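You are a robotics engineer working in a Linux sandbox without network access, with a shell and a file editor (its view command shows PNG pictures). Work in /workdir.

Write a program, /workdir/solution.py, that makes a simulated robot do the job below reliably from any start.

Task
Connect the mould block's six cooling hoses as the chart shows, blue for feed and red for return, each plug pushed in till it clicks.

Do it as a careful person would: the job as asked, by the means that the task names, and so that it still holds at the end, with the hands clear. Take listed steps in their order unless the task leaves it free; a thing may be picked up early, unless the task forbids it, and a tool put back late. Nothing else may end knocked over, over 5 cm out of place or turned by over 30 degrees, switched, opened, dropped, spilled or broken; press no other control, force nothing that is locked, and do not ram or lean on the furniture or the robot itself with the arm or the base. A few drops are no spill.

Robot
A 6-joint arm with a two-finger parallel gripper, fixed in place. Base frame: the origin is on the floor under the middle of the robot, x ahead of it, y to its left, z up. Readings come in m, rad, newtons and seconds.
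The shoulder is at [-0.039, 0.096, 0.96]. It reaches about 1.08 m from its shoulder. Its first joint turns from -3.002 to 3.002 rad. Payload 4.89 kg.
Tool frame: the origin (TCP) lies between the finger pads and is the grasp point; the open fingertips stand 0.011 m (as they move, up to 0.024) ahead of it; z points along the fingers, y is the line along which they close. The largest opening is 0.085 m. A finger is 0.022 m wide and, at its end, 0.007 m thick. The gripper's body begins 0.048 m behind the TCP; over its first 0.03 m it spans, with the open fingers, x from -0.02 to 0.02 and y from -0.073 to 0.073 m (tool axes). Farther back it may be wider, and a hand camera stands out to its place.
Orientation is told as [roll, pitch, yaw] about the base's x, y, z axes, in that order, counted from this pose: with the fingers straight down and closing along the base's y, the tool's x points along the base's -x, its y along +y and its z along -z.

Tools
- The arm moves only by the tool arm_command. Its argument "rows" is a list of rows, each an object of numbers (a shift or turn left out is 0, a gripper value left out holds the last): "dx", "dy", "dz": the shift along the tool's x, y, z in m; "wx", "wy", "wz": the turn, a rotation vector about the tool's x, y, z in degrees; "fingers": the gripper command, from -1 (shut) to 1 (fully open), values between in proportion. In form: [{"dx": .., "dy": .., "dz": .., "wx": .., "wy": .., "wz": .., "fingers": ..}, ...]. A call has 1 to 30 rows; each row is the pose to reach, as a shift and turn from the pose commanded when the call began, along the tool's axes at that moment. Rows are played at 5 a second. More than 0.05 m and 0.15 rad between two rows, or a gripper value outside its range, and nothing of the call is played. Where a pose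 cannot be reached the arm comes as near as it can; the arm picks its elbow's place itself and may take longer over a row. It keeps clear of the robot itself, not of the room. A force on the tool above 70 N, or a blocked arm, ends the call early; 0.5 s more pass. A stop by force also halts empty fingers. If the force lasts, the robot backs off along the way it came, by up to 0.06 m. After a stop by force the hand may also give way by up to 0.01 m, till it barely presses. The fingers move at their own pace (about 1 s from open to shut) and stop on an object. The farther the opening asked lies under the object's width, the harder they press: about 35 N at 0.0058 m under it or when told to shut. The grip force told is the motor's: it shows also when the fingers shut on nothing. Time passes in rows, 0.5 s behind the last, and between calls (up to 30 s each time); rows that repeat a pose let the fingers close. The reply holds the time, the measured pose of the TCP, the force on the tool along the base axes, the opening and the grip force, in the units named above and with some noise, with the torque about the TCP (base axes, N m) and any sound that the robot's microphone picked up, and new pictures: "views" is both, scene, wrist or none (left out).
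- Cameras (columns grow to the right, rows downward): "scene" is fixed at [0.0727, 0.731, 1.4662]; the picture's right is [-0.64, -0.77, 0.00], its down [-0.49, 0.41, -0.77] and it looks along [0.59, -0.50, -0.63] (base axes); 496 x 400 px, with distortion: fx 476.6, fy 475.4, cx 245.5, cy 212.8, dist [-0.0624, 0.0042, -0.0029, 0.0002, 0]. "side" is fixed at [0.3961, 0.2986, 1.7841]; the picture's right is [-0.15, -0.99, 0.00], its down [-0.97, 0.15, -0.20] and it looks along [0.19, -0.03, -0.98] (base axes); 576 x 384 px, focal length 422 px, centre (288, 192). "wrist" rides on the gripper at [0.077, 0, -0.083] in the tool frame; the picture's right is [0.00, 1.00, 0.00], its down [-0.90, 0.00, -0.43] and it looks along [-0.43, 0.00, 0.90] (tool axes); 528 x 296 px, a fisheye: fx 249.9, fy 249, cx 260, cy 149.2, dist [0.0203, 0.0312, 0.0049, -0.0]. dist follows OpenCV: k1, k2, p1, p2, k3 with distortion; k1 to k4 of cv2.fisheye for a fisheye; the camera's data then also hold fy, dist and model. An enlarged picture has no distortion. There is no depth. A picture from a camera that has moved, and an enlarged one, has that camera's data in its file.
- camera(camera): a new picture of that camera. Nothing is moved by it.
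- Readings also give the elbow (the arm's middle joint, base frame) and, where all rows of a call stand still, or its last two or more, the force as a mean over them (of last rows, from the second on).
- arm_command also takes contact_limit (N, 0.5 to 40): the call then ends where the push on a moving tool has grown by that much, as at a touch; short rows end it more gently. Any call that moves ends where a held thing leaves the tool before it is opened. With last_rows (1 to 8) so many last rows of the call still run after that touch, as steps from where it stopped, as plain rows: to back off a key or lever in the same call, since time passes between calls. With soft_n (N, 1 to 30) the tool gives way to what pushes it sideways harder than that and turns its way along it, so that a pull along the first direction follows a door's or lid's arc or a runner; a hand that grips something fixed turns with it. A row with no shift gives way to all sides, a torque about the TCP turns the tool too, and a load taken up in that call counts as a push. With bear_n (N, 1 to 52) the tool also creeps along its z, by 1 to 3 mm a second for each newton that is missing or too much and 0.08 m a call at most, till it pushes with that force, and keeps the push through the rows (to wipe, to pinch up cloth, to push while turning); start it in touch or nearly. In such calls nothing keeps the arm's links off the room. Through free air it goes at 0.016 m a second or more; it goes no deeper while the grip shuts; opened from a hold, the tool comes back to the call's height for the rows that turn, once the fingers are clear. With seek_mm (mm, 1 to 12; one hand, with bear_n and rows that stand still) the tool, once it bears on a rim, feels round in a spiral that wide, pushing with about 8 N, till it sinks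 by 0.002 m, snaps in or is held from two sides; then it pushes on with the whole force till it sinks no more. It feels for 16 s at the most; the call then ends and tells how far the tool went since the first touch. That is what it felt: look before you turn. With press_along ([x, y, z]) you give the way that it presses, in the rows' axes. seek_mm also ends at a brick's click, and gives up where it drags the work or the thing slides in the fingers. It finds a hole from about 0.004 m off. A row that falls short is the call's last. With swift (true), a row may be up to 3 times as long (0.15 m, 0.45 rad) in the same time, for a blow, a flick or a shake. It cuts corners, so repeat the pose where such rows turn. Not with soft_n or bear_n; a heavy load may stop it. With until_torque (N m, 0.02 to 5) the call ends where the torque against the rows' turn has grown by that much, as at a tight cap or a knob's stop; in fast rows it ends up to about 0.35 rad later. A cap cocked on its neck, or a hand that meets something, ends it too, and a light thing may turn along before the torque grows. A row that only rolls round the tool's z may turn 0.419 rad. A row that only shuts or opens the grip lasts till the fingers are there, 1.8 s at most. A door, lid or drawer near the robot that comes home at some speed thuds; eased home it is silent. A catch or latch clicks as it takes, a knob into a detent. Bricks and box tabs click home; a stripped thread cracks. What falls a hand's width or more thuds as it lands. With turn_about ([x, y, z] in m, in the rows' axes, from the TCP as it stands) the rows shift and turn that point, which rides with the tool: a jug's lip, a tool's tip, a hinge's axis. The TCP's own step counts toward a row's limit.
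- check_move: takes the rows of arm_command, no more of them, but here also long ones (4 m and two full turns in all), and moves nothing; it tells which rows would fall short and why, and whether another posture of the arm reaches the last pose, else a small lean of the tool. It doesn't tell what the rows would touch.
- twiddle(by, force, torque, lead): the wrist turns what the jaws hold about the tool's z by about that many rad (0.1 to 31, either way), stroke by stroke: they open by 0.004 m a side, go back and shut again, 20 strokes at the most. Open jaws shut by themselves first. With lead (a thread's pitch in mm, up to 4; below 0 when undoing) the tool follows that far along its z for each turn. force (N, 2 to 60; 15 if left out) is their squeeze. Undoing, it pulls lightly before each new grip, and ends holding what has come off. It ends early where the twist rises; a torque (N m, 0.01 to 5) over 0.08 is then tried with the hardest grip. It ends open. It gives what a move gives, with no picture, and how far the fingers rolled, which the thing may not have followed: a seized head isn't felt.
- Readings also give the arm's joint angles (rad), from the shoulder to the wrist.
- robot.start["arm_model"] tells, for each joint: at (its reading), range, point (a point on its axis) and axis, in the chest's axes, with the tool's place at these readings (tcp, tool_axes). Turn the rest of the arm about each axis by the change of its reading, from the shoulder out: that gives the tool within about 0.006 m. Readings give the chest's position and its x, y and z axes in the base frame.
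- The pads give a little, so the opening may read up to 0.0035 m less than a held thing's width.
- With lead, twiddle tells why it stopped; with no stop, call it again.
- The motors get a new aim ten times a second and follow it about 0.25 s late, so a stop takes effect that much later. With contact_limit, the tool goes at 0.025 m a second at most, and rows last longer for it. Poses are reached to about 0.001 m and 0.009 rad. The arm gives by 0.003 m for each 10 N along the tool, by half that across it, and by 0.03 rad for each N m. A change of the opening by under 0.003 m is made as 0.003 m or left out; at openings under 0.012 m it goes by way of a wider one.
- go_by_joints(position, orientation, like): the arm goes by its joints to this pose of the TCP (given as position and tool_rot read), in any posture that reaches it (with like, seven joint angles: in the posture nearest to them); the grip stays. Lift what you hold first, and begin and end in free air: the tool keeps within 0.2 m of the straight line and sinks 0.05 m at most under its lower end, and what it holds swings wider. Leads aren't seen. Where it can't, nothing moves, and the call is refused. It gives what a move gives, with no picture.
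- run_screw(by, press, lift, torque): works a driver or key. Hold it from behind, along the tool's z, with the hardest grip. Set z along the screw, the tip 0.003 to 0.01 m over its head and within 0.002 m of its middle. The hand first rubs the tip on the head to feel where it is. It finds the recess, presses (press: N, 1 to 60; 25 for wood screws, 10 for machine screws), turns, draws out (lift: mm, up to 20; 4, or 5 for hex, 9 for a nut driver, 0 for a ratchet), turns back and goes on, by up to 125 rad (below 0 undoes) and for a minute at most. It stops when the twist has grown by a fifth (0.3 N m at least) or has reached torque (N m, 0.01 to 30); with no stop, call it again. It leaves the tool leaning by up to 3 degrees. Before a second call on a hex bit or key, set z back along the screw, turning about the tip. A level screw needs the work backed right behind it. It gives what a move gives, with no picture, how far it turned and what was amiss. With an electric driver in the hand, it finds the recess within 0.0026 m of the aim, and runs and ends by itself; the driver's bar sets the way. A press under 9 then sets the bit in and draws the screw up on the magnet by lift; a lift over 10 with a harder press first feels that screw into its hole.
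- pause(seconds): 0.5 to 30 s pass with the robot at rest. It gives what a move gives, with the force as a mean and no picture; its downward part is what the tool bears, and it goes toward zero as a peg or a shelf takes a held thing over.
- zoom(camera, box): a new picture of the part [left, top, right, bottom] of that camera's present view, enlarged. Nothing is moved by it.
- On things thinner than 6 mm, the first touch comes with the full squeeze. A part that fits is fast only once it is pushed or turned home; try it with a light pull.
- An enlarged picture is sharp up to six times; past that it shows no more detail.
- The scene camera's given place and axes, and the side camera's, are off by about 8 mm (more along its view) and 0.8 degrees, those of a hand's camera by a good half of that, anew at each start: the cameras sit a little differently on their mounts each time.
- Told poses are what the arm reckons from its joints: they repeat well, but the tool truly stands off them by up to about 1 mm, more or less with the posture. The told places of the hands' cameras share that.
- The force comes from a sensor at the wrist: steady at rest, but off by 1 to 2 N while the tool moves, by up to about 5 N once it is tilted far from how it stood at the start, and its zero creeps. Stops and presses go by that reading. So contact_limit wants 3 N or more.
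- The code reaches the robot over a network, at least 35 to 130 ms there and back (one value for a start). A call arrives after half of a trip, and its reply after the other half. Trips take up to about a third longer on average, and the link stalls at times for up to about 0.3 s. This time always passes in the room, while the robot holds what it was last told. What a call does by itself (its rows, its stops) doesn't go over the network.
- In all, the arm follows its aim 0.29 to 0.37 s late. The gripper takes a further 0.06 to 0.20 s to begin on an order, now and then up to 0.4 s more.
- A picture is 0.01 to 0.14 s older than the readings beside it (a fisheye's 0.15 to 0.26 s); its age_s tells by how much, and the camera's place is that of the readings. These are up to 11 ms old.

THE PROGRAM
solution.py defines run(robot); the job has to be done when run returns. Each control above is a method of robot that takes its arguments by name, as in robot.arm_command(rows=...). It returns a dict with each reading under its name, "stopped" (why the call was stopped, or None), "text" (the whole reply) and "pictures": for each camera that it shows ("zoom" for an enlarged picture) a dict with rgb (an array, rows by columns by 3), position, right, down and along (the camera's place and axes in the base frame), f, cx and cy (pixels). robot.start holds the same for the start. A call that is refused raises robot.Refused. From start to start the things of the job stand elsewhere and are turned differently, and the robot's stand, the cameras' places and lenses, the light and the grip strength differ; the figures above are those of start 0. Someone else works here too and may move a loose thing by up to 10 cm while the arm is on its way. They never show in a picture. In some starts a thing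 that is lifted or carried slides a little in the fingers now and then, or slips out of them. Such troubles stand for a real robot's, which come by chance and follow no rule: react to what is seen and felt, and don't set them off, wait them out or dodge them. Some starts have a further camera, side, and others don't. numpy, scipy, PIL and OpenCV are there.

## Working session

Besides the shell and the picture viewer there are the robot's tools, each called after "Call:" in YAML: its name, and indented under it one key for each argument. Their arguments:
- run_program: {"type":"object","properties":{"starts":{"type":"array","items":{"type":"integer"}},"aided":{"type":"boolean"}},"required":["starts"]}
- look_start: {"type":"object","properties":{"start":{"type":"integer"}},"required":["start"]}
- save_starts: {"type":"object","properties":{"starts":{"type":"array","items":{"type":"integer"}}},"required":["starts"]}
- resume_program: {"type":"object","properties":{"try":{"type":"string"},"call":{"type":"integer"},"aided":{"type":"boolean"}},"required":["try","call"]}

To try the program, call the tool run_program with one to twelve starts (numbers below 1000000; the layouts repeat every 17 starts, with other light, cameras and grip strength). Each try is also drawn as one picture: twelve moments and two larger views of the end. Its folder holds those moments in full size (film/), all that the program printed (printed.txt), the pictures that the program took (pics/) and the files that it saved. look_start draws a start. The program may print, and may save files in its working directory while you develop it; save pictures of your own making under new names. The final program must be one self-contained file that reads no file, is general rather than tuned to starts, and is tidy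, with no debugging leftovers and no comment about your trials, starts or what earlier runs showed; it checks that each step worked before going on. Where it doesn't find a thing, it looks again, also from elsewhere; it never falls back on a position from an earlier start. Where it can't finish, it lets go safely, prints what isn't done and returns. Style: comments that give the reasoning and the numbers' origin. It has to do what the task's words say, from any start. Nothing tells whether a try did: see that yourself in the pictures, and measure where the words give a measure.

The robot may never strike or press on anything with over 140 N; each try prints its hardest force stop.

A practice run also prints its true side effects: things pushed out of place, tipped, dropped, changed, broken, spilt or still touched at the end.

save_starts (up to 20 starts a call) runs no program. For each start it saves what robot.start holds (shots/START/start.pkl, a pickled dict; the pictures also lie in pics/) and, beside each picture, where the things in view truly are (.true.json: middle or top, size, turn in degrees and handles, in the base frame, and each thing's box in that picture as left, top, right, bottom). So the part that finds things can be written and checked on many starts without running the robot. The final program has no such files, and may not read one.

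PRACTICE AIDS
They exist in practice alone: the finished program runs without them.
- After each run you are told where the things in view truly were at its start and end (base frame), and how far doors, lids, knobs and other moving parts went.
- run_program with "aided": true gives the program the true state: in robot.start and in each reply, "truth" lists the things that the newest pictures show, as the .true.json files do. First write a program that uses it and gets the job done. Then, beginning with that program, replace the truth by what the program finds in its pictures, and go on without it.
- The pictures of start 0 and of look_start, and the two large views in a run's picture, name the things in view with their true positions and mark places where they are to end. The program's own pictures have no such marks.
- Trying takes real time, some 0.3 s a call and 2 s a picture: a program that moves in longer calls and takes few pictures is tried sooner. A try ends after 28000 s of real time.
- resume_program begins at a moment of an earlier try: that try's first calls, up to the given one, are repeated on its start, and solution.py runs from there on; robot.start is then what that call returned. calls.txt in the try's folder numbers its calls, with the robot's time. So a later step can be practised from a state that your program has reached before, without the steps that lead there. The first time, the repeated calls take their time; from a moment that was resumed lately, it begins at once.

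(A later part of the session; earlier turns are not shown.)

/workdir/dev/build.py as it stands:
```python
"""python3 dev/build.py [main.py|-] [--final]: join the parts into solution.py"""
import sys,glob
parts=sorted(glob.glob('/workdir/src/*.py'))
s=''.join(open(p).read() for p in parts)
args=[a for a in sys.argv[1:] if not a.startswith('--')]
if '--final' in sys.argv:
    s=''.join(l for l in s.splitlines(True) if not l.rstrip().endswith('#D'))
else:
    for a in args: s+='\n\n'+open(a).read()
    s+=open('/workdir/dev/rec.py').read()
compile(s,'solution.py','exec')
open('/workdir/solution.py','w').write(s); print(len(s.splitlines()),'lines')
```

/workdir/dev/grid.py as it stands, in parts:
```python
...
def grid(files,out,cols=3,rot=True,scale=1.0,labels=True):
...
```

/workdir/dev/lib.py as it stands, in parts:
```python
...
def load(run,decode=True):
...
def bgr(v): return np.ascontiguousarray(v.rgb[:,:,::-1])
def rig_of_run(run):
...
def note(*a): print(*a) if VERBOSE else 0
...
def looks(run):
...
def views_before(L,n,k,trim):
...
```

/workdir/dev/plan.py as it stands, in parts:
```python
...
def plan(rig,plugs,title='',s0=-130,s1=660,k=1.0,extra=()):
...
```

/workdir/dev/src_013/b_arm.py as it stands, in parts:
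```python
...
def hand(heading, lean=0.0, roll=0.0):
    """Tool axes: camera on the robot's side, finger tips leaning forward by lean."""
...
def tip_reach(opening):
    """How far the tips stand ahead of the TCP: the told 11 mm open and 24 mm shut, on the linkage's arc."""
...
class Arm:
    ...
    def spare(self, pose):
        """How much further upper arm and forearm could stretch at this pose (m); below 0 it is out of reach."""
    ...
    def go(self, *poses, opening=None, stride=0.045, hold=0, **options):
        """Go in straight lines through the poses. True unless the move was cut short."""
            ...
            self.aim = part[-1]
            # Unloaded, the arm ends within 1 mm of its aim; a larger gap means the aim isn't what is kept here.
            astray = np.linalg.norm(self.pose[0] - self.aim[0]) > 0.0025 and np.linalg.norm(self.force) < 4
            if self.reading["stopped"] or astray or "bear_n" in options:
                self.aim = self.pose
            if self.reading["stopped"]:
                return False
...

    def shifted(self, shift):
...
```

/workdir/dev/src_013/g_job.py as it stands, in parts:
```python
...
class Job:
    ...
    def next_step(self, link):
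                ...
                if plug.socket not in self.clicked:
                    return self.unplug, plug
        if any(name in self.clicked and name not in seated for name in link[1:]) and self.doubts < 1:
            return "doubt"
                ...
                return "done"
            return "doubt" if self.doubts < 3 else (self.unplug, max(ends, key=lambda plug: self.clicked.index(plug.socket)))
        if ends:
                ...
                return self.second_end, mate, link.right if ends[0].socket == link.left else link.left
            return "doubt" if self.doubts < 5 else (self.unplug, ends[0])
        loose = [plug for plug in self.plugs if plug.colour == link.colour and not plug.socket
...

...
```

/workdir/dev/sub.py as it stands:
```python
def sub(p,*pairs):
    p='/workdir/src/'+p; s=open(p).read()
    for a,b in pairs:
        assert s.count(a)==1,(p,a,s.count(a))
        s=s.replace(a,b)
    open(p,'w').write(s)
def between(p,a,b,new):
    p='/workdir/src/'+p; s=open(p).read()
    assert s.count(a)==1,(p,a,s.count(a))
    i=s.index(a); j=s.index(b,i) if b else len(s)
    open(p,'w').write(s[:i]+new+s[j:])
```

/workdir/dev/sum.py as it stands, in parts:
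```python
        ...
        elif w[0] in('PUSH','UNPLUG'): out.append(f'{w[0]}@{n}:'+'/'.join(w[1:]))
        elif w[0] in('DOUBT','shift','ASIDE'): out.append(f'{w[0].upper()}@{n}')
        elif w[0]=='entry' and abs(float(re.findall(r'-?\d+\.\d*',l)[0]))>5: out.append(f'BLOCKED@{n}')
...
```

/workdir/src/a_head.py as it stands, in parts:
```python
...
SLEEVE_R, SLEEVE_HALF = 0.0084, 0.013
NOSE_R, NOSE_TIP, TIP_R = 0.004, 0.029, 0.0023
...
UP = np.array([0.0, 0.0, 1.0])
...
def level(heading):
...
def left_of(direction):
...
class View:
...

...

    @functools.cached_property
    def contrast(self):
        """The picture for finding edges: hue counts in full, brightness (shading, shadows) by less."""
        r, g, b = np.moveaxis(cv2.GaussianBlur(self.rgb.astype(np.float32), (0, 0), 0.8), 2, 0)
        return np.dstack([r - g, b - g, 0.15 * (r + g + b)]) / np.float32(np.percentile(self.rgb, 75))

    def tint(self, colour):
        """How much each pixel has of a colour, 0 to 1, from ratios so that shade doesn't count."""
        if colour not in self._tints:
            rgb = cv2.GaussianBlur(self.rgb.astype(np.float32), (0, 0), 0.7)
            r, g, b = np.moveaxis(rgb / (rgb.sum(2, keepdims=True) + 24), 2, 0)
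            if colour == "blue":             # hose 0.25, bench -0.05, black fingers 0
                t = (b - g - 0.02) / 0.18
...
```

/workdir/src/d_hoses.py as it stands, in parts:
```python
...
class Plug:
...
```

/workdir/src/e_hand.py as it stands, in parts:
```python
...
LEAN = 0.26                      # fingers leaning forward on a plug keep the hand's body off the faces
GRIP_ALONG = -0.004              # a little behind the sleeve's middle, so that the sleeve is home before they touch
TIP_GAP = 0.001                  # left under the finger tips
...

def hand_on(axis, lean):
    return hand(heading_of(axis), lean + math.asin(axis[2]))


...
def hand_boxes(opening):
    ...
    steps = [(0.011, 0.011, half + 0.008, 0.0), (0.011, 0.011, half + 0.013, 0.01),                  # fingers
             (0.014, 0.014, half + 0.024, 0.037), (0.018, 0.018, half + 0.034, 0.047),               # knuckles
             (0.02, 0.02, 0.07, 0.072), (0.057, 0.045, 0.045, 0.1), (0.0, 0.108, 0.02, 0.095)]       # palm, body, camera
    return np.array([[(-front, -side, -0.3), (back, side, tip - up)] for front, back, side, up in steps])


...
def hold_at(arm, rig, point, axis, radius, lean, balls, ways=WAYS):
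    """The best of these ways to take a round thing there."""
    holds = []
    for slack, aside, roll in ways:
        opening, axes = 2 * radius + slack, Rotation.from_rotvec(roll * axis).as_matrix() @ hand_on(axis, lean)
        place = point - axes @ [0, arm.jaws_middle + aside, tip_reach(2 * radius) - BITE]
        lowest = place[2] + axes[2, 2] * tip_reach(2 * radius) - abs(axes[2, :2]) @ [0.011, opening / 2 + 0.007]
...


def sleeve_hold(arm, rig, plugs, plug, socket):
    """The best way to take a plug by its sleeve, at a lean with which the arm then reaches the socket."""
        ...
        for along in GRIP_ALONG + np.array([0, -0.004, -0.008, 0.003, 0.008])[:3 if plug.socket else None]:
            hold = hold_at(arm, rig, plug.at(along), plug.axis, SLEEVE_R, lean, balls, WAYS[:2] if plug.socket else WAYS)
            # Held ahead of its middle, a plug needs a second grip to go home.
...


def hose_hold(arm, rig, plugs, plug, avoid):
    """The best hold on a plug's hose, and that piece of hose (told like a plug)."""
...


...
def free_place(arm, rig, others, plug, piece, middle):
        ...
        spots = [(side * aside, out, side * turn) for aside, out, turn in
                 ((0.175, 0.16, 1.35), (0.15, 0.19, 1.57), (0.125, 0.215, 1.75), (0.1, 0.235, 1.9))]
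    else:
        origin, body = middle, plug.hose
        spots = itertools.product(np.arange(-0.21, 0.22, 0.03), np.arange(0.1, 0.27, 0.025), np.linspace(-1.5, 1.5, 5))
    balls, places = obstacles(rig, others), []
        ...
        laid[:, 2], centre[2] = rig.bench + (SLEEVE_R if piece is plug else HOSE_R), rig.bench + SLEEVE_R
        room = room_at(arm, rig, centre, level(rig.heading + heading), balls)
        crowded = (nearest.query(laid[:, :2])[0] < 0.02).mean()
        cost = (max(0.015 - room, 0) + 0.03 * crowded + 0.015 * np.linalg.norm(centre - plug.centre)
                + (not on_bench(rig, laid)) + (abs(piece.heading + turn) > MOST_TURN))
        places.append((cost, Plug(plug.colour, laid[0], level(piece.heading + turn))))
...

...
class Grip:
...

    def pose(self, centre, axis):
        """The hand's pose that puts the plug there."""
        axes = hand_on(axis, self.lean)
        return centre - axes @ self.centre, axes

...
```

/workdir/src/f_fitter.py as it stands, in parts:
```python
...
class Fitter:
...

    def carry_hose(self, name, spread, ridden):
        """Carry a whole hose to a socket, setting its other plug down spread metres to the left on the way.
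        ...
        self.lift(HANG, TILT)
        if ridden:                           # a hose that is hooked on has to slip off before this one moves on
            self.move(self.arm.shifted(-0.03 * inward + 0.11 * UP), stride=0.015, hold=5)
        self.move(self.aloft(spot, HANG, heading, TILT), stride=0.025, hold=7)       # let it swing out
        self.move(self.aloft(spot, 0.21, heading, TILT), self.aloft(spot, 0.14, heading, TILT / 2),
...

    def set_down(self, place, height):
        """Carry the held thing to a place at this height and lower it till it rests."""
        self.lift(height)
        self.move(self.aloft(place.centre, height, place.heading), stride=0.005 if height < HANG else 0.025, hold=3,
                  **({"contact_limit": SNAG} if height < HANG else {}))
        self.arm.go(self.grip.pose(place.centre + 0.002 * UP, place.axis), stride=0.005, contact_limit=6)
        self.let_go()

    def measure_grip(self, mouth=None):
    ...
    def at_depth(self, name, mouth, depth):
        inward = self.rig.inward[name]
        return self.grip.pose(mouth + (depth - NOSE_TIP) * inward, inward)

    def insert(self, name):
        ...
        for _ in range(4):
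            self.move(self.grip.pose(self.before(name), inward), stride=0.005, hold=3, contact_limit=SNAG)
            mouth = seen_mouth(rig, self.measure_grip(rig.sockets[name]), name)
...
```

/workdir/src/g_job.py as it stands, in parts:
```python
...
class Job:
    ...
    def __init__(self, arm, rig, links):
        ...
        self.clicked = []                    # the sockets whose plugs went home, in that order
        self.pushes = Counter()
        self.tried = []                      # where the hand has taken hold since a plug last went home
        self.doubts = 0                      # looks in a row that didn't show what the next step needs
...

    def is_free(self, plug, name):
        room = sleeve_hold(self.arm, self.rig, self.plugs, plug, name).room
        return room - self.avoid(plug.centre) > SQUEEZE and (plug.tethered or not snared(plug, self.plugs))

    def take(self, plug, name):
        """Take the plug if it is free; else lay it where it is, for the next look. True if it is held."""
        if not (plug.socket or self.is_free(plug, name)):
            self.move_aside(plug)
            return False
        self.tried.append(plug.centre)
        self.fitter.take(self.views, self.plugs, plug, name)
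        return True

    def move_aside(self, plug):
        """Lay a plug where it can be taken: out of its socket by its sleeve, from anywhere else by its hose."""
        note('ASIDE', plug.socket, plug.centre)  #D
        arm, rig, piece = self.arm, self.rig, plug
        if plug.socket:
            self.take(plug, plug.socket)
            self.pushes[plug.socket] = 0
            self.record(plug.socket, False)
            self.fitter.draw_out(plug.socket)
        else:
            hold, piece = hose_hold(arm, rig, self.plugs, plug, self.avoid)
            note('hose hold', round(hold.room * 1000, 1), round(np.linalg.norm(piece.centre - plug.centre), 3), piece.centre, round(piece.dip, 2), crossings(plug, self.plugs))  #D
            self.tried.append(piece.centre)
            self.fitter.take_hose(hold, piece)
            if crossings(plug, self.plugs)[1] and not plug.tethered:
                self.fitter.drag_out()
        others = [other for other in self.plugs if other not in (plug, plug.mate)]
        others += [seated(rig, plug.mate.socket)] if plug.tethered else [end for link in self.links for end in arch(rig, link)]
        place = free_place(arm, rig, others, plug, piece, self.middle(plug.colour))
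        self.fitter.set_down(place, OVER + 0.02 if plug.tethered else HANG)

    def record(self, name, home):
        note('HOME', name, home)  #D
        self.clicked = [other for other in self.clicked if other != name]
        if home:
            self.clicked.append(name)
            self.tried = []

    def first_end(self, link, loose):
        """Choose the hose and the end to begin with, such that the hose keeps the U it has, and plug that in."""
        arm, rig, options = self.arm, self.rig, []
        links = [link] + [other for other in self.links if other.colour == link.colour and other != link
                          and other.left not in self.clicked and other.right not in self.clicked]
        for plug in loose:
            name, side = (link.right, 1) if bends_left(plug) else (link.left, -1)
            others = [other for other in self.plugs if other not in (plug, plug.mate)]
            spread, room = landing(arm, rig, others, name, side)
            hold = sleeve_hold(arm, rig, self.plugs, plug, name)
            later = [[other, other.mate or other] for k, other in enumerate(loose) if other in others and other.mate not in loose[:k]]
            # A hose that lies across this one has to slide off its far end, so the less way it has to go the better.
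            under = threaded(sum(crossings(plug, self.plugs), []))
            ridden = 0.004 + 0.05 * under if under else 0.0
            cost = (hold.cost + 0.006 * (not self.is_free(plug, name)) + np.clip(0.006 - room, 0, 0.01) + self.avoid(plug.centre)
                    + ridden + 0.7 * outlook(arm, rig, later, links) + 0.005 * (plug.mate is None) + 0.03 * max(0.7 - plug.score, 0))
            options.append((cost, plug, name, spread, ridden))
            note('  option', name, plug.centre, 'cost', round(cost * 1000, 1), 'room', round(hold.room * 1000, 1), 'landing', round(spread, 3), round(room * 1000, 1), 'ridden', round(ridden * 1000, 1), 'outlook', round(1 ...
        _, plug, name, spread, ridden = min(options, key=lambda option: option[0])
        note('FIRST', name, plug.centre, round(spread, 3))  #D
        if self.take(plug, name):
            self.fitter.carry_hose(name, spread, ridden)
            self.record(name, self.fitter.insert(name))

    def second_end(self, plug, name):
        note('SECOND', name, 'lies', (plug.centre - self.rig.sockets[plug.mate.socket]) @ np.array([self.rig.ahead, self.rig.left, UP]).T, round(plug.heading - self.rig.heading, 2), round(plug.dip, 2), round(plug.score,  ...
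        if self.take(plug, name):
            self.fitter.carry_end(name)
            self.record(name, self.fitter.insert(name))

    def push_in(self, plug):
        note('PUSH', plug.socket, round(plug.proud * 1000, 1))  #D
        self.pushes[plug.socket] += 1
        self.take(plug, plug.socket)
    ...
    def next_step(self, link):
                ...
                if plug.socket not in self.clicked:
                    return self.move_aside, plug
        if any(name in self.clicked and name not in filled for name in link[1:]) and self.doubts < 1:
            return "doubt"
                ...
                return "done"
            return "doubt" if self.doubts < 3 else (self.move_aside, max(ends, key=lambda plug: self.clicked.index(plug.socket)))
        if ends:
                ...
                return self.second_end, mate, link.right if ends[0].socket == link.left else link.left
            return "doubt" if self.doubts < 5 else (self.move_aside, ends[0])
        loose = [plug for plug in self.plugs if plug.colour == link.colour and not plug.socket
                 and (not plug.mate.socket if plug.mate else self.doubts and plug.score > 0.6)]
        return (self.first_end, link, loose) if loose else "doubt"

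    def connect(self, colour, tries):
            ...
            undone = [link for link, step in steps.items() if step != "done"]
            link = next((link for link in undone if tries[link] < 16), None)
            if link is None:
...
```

View /workdir/view/g.png

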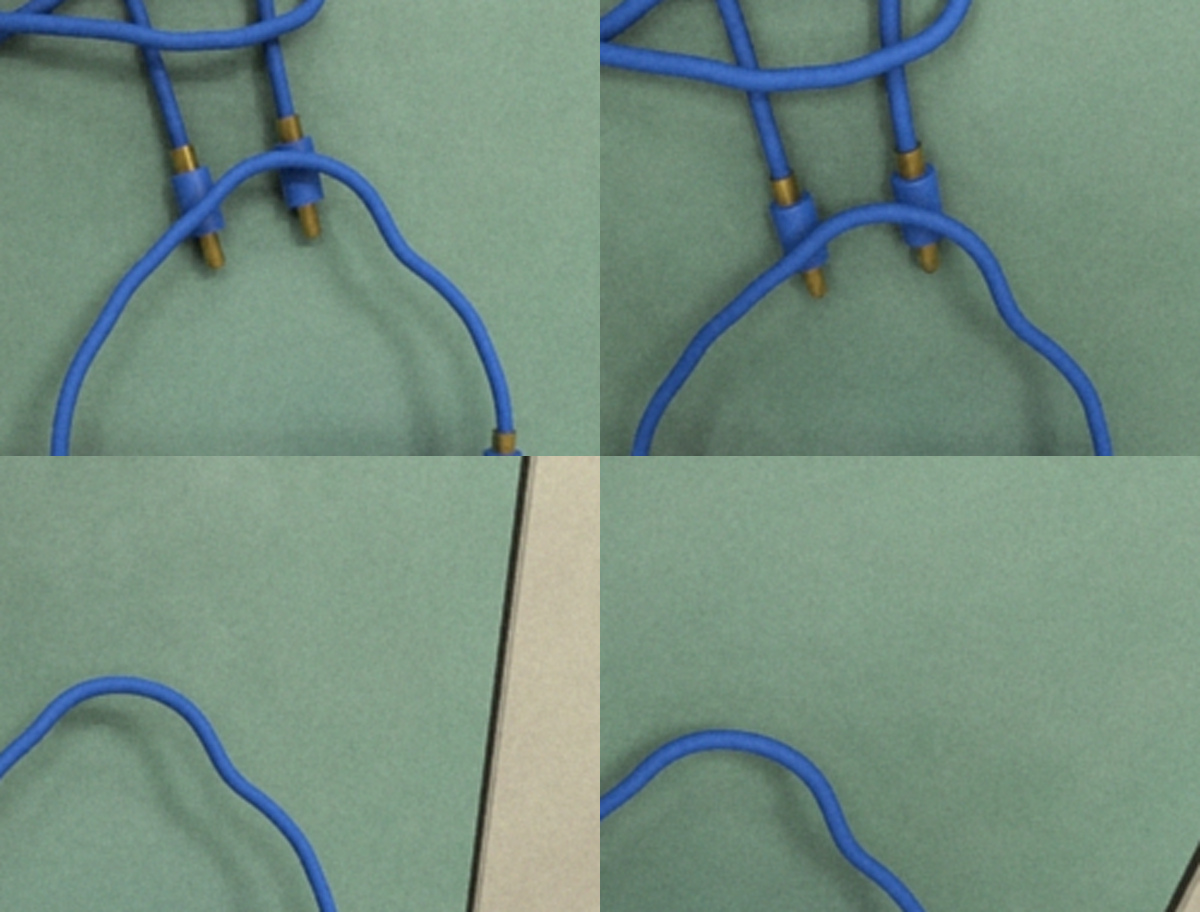

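```bash
cd /workdir && cat > /tmp/crop.py <<'EOF'
exec(open('/workdir/dev/lib.py').read())
run='020_start30'; rig,trim=rig_of_run(run); L=load(run); ims=[]
for n,k in ((372,0),(372,1),(457,3),(427,1)):
    v=views_before(L,n,6 if n==457 else 3,trim)[k if n!=457 else 1]
    im=np.ascontiguousarray(bgr(v)[::-1,::-1]); 
    box=(180,260,460,470) if n==372 else (200,130,480,340)
    ims.append(cv2.resize(im[box[1]:box[3],box[0]:box[2]],None,fx=2.3,fy=2.3,interpolation=cv2.INTER_CUBIC))
grid(ims,'view/g.png',2,rot=False)
EOF
python3 /tmp/crop.py
```

```text
(no output)
```

View /workdir/view/g.png

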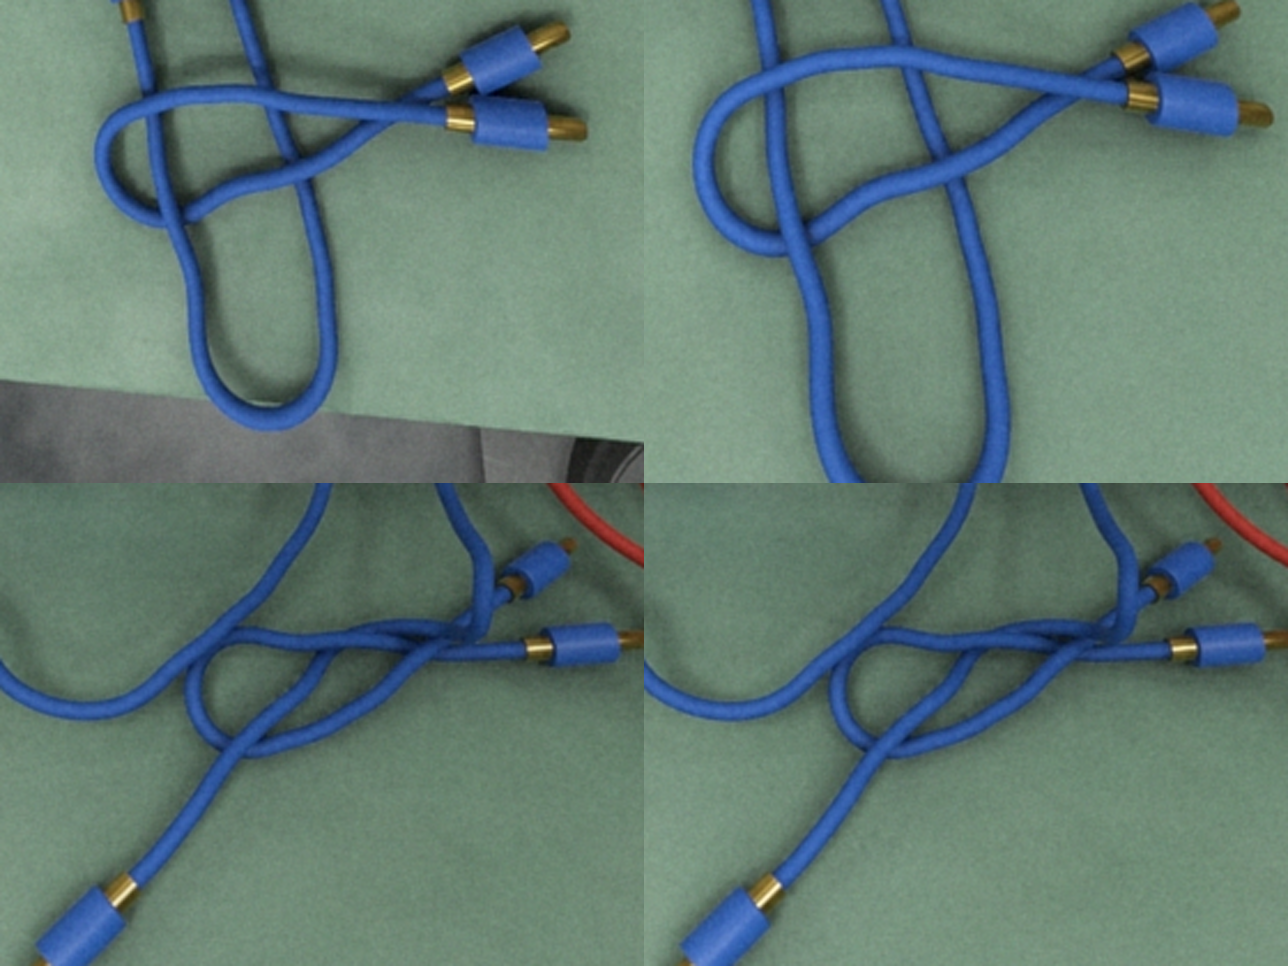

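```bash
cd /workdir && python3 - <<'EOF' > /tmp/args
import glob,re
for d in sorted(glob.glob('/workdir/runs/0[12]*')):
    run=d.split('/')[-1]
    if run[:3] not in('018','019','020'): continue
    L=open(d+'/notes.txt').read().splitlines(); out=[]
    for i,l in enumerate(L):
        if 'ASIDE' in l and ('FIRST' in L[i-1] or 'ASIDE None' not in l):
            nxt=next((m for m in L[i:] if 'LOOK' in m),None)
            if nxt: out+= [l[1:l.index(']')],nxt[1:nxt.index(']')]]
    if out: print(run+':'+','.join(out),end=' ')
EOF
cat /tmp/args; cat > /tmp/pl2.py <<'EOF'
exec(open('/workdir/dev/plan.py').read().split("if __name__")[0])
ims=[]
for a in open('/tmp/args').read().split():
    run,ns=a.split(':'); rig,_=rig_of_run(run); LK={n:ps for n,k,ps in looks(run)}
    for n in map(int,ns.split(',')): ims.append(plan(rig,LK[n],f'{run[2:]}:{n}',k=0.42))
grid(ims,'view/g.png',6,rot=False); print(len(ims))
EOF
python3 /tmp/pl2.py
```

```text
018_start2:188,209 019_start20:75,96,160,181 019_start23:128,149,519,540 019_start24:275,296,349,370,370,391 019_start25:310,331 020_start30:372,393,481,504,612,633,633,654 020_start32:294,315 020_start33:155,177,177,198,553,575,575,596,596,617 020_start40:146,167,350,372 42
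```

View /workdir/view/g.png

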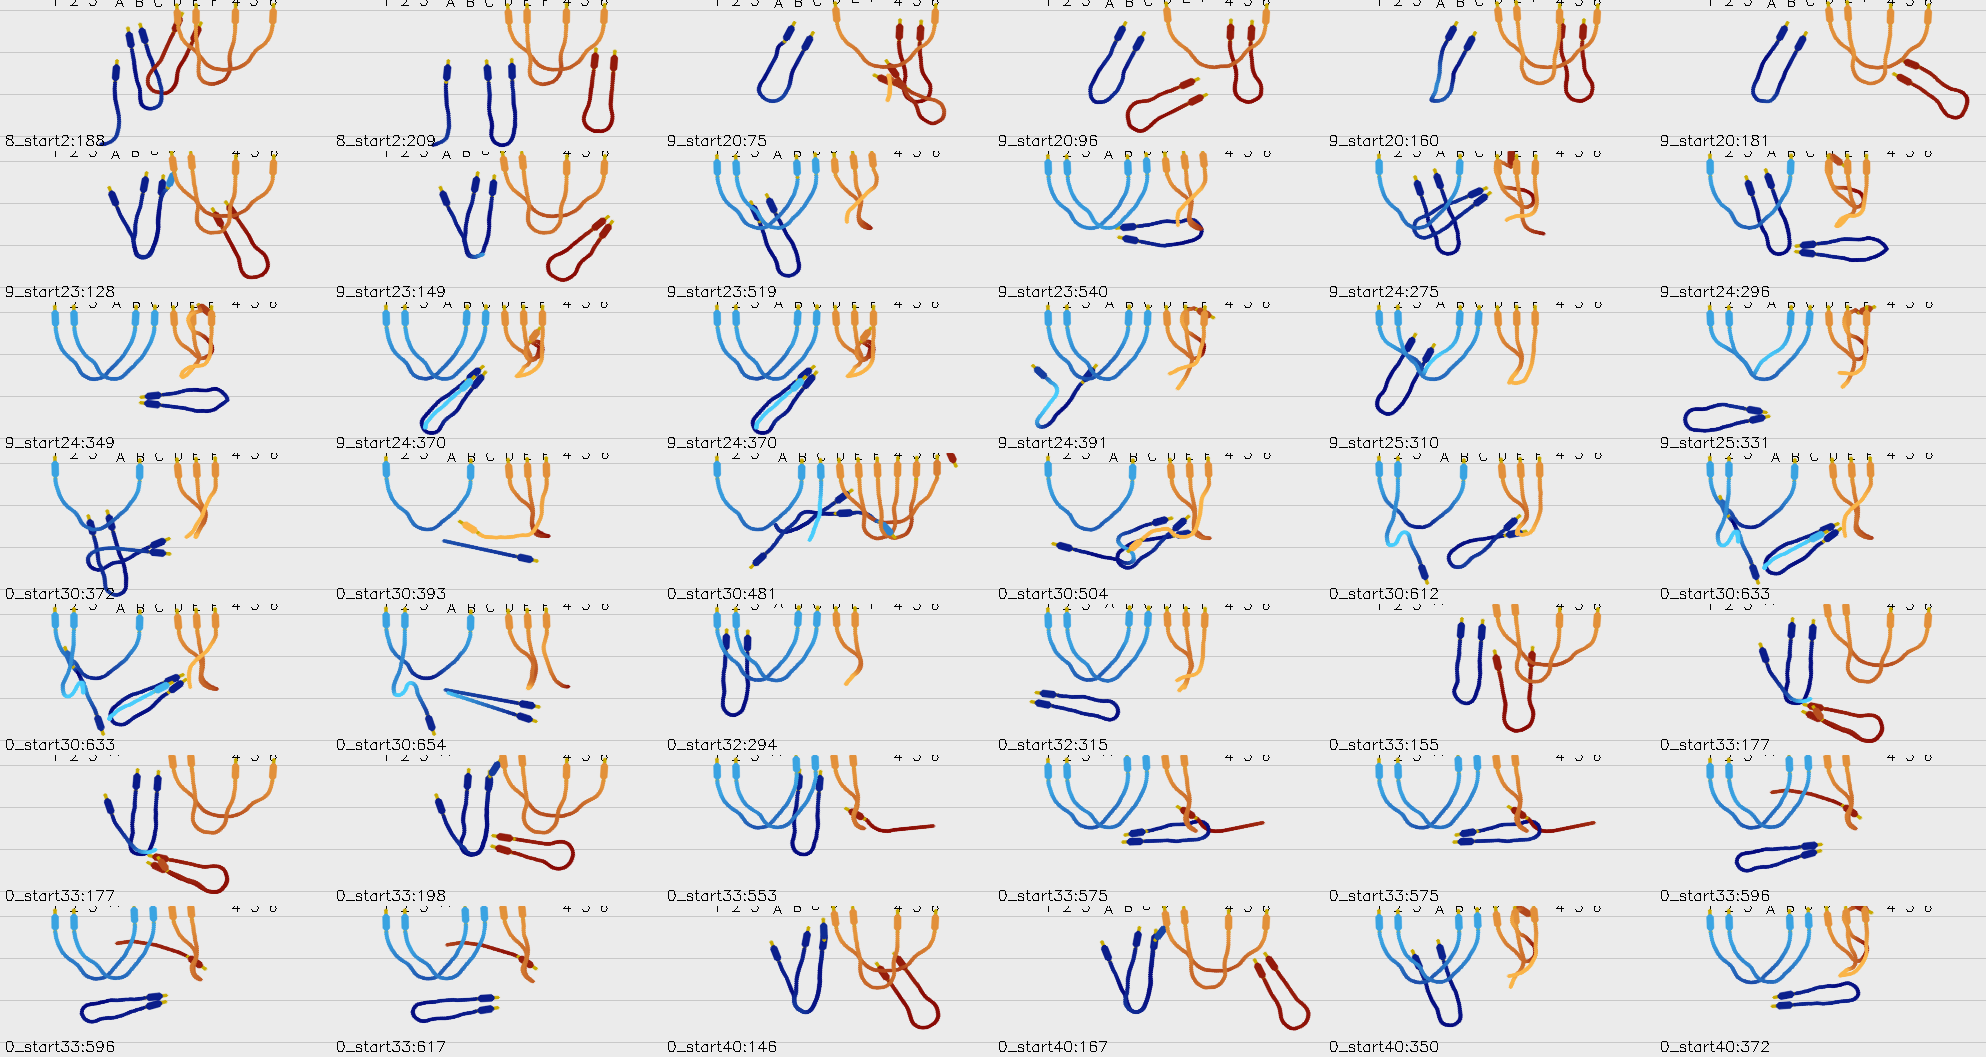

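```bash
cd /workdir && cp -r src dev/src_020 && python3 - <<'EOF'
exec(open('dev/sub.py').read())
sub('b_arm.py',
('''            # Unloaded, the arm ends within 1 mm of its aim; a larger gap means the aim isn't what is kept here.
            astray = np.linalg.norm(self.pose[0] - self.aim[0]) > 0.0025 and np.linalg.norm(self.force) < 4
            if self.reading["stopped"] or astray or "bear_n" in options:
                self.aim = self.pose
''','''            # A stop changes the aim by an untold amount. So count from the pose read, where the arm has settled unloaded.
            settled = (hold > 1 and not path) or math.dist(self.pose[0], self.aim[0]) > 0.0025
            if self.reading["stopped"] or (settled and np.linalg.norm(self.force) < 4):
                self.aim = self.pose
'''))
sub('e_hand.py',
('''def hand_on(axis, lean):
    return hand(heading_of(axis), lean + math.asin(axis[2]))
''','''def hand_on(axis, lean, roll=0.0):
    return Rotation.from_rotvec(roll * axis).as_matrix() @ hand(heading_of(axis), lean + math.asin(axis[2]))
'''),
('''             (0.014, 0.014, half + 0.024, 0.037), (0.018, 0.018, half + 0.034, 0.047),               # knuckles
''','''             (0.014, 0.014, half + 0.024, 0.037), (0.014, 0.014, half + 0.032, 0.044),               # links
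             (0.018, 0.018, half + 0.036, 0.052), (0.018, 0.018, half + 0.046, 0.065),               # knuckles
'''),
('''        opening, axes = 2 * radius + slack, Rotation.from_rotvec(roll * axis).as_matrix() @ hand_on(axis, lean)
''','''        opening, axes = 2 * radius + slack, hand_on(axis, lean, roll)
'''),
('''def sleeve_hold(arm, rig, plugs, plug, socket):''',
'''@functools.cache
def roll_at(rig, name):
    """The least roll about a socket's axis that keeps the knuckles off the next part, which may stand further out."""
    def room(roll):
        axes = hand_on(rig.inward[name], min(LEANS), roll)
        place = seated(rig, name).at(GRIP_ALONG) - (tip_reach(2 * SLEEVE_R) - BITE) * axes[:, 2]
        return hand_room(rig, (place, axes), 2 * SLEEVE_R + 0.008)

    return max(np.linspace(-0.3, 0.3, 7), key=lambda roll: room(roll) - 0.003 * abs(roll))


def sleeve_hold(arm, rig, plugs, plug, socket):'''),
('''    holds = []
    for lean in (LEAN, 0.12, 0.36):
        axes = hand_on(rig.inward[socket], lean)
''','''    ways = [(slack, 0, roll_at(rig, socket)) for slack in (0.012, 0.007)] if plug.socket else WAYS
    holds = []
    for lean in LEANS:
        axes = hand_on(rig.inward[socket], lean, roll_at(rig, socket))
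'''),
('''balls, WAYS[:2] if plug.socket else WAYS)''','''balls, ways)'''),
('''GRIP_ALONG = -0.004 ''','''LEANS = (LEAN, 0.12, 0.36)       # less or more than that may clear a hose, or bring a far socket into reach
GRIP_ALONG = -0.004 '''),
('''    def pose(self, centre, axis):
        """The hand's pose that puts the plug there."""
        axes = hand_on(axis, self.lean)
''','''    def pose(self, centre, axis, roll=0.0):
        """The hand's pose that puts the plug there."""
        axes = hand_on(axis, self.lean, roll)
'''),
('''        room = room_at(arm, rig, centre, level(rig.heading + heading), balls)
        crowded = (nearest.query(laid[:, :2])[0] < 0.02).mean()
        cost = (max(0.015 - room, 0) + 0.03 * crowded + 0.015 * np.linalg.norm(centre - plug.centre)
''','''        room = min(room_at(arm, rig, centre + creep * rig.ahead, level(rig.heading + heading), balls) for creep in creeps)
        crowded = (nearest.query(laid[:, :2])[0] < 0.02).mean()
        unseen = max(abs((laid - middle) @ rig.left).max() - 0.2, 0)
        cost = (max(0.015 - room, 0) + 0.03 * crowded + 0.2 * unseen + 0.015 * np.linalg.norm(centre - plug.centre)
'''),
('''                 ((0.175, 0.16, 1.35), (0.15, 0.19, 1.57), (0.125, 0.215, 1.75), (0.1, 0.235, 1.9))]
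''','''                 ((0.175, 0.16, 1.35), (0.15, 0.19, 1.57), (0.125, 0.215, 1.75), (0.1, 0.235, 1.9))]
        creeps = (0, 0.015, 0.03)            # let go, it creeps back toward the faces
'''),
('''        origin, body = middle, plug.hose
''','''        origin, body, creeps = middle, plug.hose, (0,)
'''))
sub('f_fitter.py',
('''    def carry_hose(self, name, spread, ridden):''','''    def shed(self):
        """Lift on till a hose that is hooked onto the held one slips off, before that moves on."""
        self.move(self.arm.shifted(0.11 * UP - 0.03 * self.rig.ahead), stride=0.015, hold=5)

    def carry_hose(self, name, spread, ridden):'''),
('''        if ridden:                           # a hose that is hooked on has to slip off before this one moves on
            self.move(self.arm.shifted(-0.03 * inward + 0.11 * UP), stride=0.015, hold=5)
''','''        if ridden:
            self.shed()
'''),
('''    def set_down(self, place, height):
        """Carry the held thing to a place at this height and lower it till it rests."""
        self.lift(height)
        self.move(self.aloft(place.centre, height, place.heading), stride=0.005 if height < HANG else 0.025, hold=3,
                  **({"contact_limit": SNAG} if height < HANG else {}))
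        self.arm.go(self.grip.pose(place.centre + 0.002 * UP, place.axis), stride=0.005, contact_limit=6)
        self.let_go()
''','''    def set_down(self, place):
        self.arm.go(self.grip.pose(place.centre + 0.002 * UP, place.axis), stride=0.005, contact_limit=6)
        self.let_go()

    def lay_leg(self, place):
        """Swing the free leg of a hose over the arches to a place."""
        self.lift(OVER + 0.02)
        self.move(self.aloft(place.centre, self.height, place.heading), stride=0.005, contact_limit=SNAG)
        self.set_down(place)

    def lay_hose(self, place, side, ridden):
        """Lay a whole hose at a place. It closes up as it hangs, so set its other leg down further to its side (1: left)."""
        spot = place.centre + 0.035 * side * left_of(place.axis)
        self.lift(HANG)
        if ridden:
            self.shed()
        self.move(self.aloft(spot, HANG, place.heading), stride=0.025, hold=3)
        self.move(*(self.aloft(point, 0.045, place.heading) for point in (spot, place.centre)), stride=0.005, contact_limit=6)
        self.set_down(place)
'''),
('''        return self.grip.pose(mouth + (depth - NOSE_TIP) * inward, inward)''',
'''        return self.grip.pose(mouth + (depth - NOSE_TIP) * inward, inward, roll_at(self.rig, name))'''),
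('''            self.move(self.grip.pose(self.before(name), inward), stride=0.005, hold=3, contact_limit=SNAG)''',
'''            self.move(self.at_depth(name, rig.sockets[name], -STAND_OFF), stride=0.005, hold=3, contact_limit=SNAG)'''))

between('g_job.py','    def is_free(self, plug, name):','    def record(self, name, home):','''    def is_free(self, plug, name):
        """Whether the hand has room at this plug, and its hose will follow it in good order."""
        if sleeve_hold(self.arm, self.rig, self.plugs, plug, name).room - self.avoid(plug.centre) < SQUEEZE:
            return False
        # A loose hose that doesn't lie in its narrow U is twisted, and would be so in the socket too.
        twisted = plug.mate and math.dist(plug.centre, plug.mate.centre) > 0.12 and len(self.tried) < 3
        return plug.tethered or not (twisted or snared(plug, self.plugs))

    def take(self, plug, name):
        self.tried.append(plug.centre)
        self.fitter.take(self.views, self.plugs, plug, name)

    def lay_free(self, plug, piece):
        """Lay the held piece of a hose so that this plug of it can be taken after the next look."""
        rig, others = self.rig, [other for other in self.plugs if other not in (plug, plug.mate)]
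        others += [seated(rig, plug.mate.socket)] if plug.tethered else [end for link in self.links for end in arch(rig, link)]
        place = free_place(self.arm, rig, others, plug, piece, self.middle(plug.colour))
        if plug.tethered:
            self.fitter.lay_leg(place)
        else:
            side = np.sign((plug.hose.mean(0) - piece.centre) @ left_of(piece.axis))
            self.fitter.lay_hose(place, side, bool(crossings(plug, self.plugs)[0]))

    def unplug(self, plug):
        note('UNPLUG', plug.socket)  #D
        self.take(plug, plug.socket)
        self.pushes[plug.socket] = 0
        self.unplugged[plug.socket] += 1
        self.record(plug.socket, False)
        self.fitter.draw_out(plug.socket)
        self.lay_free(plug, plug)

    def move_aside(self, plug):
        """Free a plug by moving its hose. Where a hose that is in at one end won't come free, begin it anew."""
        hold, piece = hose_hold(self.arm, self.rig, self.plugs, plug, self.avoid)
        note('ASIDE', plug.centre, 'hose hold', round(hold.room * 1000, 1), round(np.linalg.norm(piece.centre - plug.centre), 3), piece.centre, round(piece.dip, 2), crossings(plug, self.plugs))  #D
        if plug.tethered and (hold.room < 2 * SQUEEZE or len(self.tried) > 2):
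            return self.unplug(plug.mate)
        self.tried.append(piece.centre)
        self.fitter.take_hose(hold, piece)
        if crossings(plug, self.plugs)[1] and not plug.tethered:
            self.fitter.drag_out()
        self.lay_free(plug, piece)

''')
between('g_job.py','    def record(self, name, home):','    def push_in(self, plug):','''    def record(self, name, home):
        note('HOME', name, home)  #D
        self.clicked = [other for other in self.clicked if other != name] + [name] * bool(home)
        self.tried = []

    def first_end(self, link, loose):
        """Choose the hose and the end to begin with, such that the hose keeps the U it has, and plug that in."""
        arm, rig, options = self.arm, self.rig, []
        links = [link] + [other for other in self.links if other.colour == link.colour and other != link
                          and other.left not in self.clicked and other.right not in self.clicked]
        for plug in loose:
            name, side = (link.right, 1) if bends_left(plug) else (link.left, -1)
            others = [other for other in self.plugs if other not in (plug, plug.mate)]
            spread, room = landing(arm, rig, others, name, side)
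            later = [[other, other.mate or other] for k, other in enumerate(loose) if other in others and other.mate not in loose[:k]]
            free, (riders, arches) = self.is_free(plug, name), crossings(plug, self.plugs)
            # A hose that lies across this one has to slide off its far end, so the less way it has to go the better.
            under = threaded(riders + arches * free)
            ridden = 0.004 + 0.05 * under if under else 0.0
            # Moving a loose hose aside is a small matter; freeing a plug that has landed badly is a greater one.
            taking = sleeve_hold(arm, rig, self.plugs, plug, name).cost if free else 0.015
            landed = np.clip(0.006 - room, 0, 0.01) + 0.02 * (room < 2 * SQUEEZE) + 0.01 * self.unplugged[name]
            unsure = self.avoid(plug.centre) + 0.005 * (plug.mate is None) + 0.03 * max(0.7 - plug.score, 0)
            cost = taking + ridden + landed + unsure + 0.7 * outlook(arm, rig, later, links)
            options.append((cost, plug, name, spread, free, ridden))
            note('  option', name, plug.centre, 'cost', round(cost * 1000, 1), 'taking', round(taking * 1000, 1), 'landing', round(spread, 3), round(room * 1000, 1), 'ridden', round(ridden * 1000, 1), 'outlook', round(1000 * outlook(arm, rig, later, links), 1))  #D
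        _, plug, name, spread, free, ridden = min(options, key=lambda option: option[0])
        note('FIRST', name, plug.centre, round(spread, 3))  #D
        if not free:
            return self.move_aside(plug)
        self.take(plug, name)
        self.fitter.carry_hose(name, spread, ridden)
        self.record(name, self.fitter.insert(name))

    def second_end(self, plug, name):
        note('SECOND', name, 'lies', (plug.centre - self.rig.sockets[plug.mate.socket]) @ np.array([self.rig.ahead, self.rig.left, UP]).T, round(plug.heading - self.rig.heading, 2), round(plug.dip, 2), round(plug.score, 2))  #D
        if not self.is_free(plug, name):
            return self.move_aside(plug)
        self.take(plug, name)
        self.fitter.carry_end(name)
        self.record(name, self.fitter.insert(name))

''')
sub('g_job.py',
('''                    return self.move_aside, plug
''','''                    return self.unplug, plug
'''),
('''(self.move_aside, max(ends''','''(self.unplug, max(ends'''),
('''(self.move_aside, ends[0])''','''(self.unplug, ends[0])'''),
('''        return (self.first_end, link, loose) if loose else "doubt"
''','''        # A hose that isn't seen whole may be tangled with the one that would be taken.
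        whole = sum(plug.colour == link.colour and plug.mate is not None for plug in self.plugs)
        known = whole >= 2 * sum(other.colour == link.colour for other in self.links)
        return (self.first_end, link, loose) if loose and (known or self.doubts > 2) else "doubt"
'''),
('''        self.pushes = Counter()
''','''        self.pushes, self.unplugged = Counter(), Counter()       # by socket
'''),
('''since a plug last went home''','''since a plug last went in or out'''),
('tries[link] < 16','tries[link] < 30'))
EOF
cat > /tmp/t.py <<'EOF'
exec(open('/workdir/dev/lib.py').read())
seen={}
for d in sorted(glob.glob('/workdir/runs/*/rig.pkl')):
    run=d.split('/')[-2]; seen[int(run.split('start')[1])%17]=run
for k in sorted(seen):
    rig,_=rig_of_run(seen[k])
    D=[round(1000*math.dist(p.centre,p.mate.centre)) for n,_,P in looks(seen[k])[:1]+[l for l in looks(seen[k]) if sum(p.colour=='blue' for p in l[2])>=6][:1] for p in P if p.mate and not p.socket and not p.tethered and p.score>0.7 and p.mate.score>0.7]
    print(k,{n:round(float(roll_at(rig,n)),1) for n in rig.sockets if abs(roll_at(rig,n))>0.01},sorted(set(D)))
EOF
python3 /tmp/t.py
```

```text
0 {'3': -0.3} [30, 49, 50]
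1 {'A': 0.2} [50]
2 {} [34, 50, 58]
3 {'3': -0.2, 'F': -0.2} [29, 46, 50]
4 {} [27, 50, 56]
5 {'A': 0.3, 'F': -0.2} [50]
6 {'3': -0.3, 'F': -0.2} [27, 32, 41, 43, 50, 53]
7 {} [21, 23, 50]
8 {} [45, 48, 50, 51]
9 {} [50]
10 {} [50]
11 {'F': -0.2} [50]
12 {} [50]
13 {'3': -0.1} [22, 47, 50]
14 {'A': 0.3, 'F': -0.2} [50]
15 {'A': 0.2} [32, 50, 51]
16 {'A': 0.3, 'F': -0.3} [31, 50, 51]
```

```bash
cd /workdir && python3 - <<'EOF'
exec(open('dev/sub.py').read())
between('e_hand.py','@functools.cache\ndef roll_at','def hose_hold(','''def hand_at(rig, name, lean, roll):
    """The hand's pose with a plug home in this socket."""
    axes = hand_on(rig.inward[name], lean, roll)
    return seated(rig, name).at(GRIP_ALONG) - (tip_reach(2 * SLEEVE_R) - BITE) * axes[:, 2], axes


@functools.cache
def roll_at(rig, name):
    """The least roll about a socket's axis that keeps the knuckles off the next part, which may stand further out."""
    return max(np.linspace(-0.3, 0.3, 7),
               key=lambda roll: hand_room(rig, hand_at(rig, name, LEAN - 0.04, roll), 2 * SLEEVE_R + 0.008) - 0.004 * abs(roll))


def sleeve_hold(arm, rig, plugs, plug, socket):
    """The best way to take a plug by its sleeve, at a lean with which the hand then gets to the socket."""
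    balls = without(obstacles(rig, plugs), np.vstack([plug.at(np.arange(-0.024, 0.03, 0.002)), plug.hose[:5]]))
    ways = [(slack, 0, roll_at(rig, socket)) for slack in (0.012, 0.007)] if plug.socket else WAYS
    holds = []
    for lean in (LEAN, 0.12, 0.36):
        home = hand_at(rig, socket, lean, roll_at(rig, socket))
        short = 0.3 * max(0.012 - arm.spare(home), 0) + 2 * max(0.004 - hand_room(rig, home, 2 * SLEEVE_R), 0)
        for along in GRIP_ALONG + np.array([0, -0.004, -0.008, 0.003, 0.008])[:3 if plug.socket else None]:
            hold = hold_at(arm, rig, plug.at(along), plug.axis, SLEEVE_R, lean, balls, ways)
            # Held ahead of its middle, a plug needs a second grip to go home.
            awkward = 0.15 * abs(along - GRIP_ALONG) + 0.003 * (along > 0) + 0.005 * abs(lean - LEAN) + short
            holds.append(hold._replace(cost=hold.cost + awkward))
    return min(holds, key=lambda hold: hold.cost)


''')
sub('e_hand.py',('''LEANS = (LEAN, 0.12, 0.36)       # less or more than that may clear a hose, or bring a far socket into reach
''',''))
EOF
python3 /tmp/t.py | cut -d'[' -f1 | tr '\n' ' '; sed -i "s/elif w\[0\] in('DOUBT','shift','ASIDE')/elif w[0] in('DOUBT','ASIDE')/" dev/sum.py; python3 dev/build.py
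```

```text
0 {'3': -0.3}  1 {'A': 0.2}  2 {}  3 {'3': -0.2, 'F': -0.2}  4 {}  5 {'A': 0.2, 'F': -0.2}  6 {'3': -0.2, 'F': -0.2}  7 {}  8 {}  9 {}  10 {}  11 {'F': -0.2}  12 {}  13 {'3': -0.1}  14 {'F': -0.3}  15 {}  16 {'A': 0.3, 'F': -0.3}  1651 lines
```

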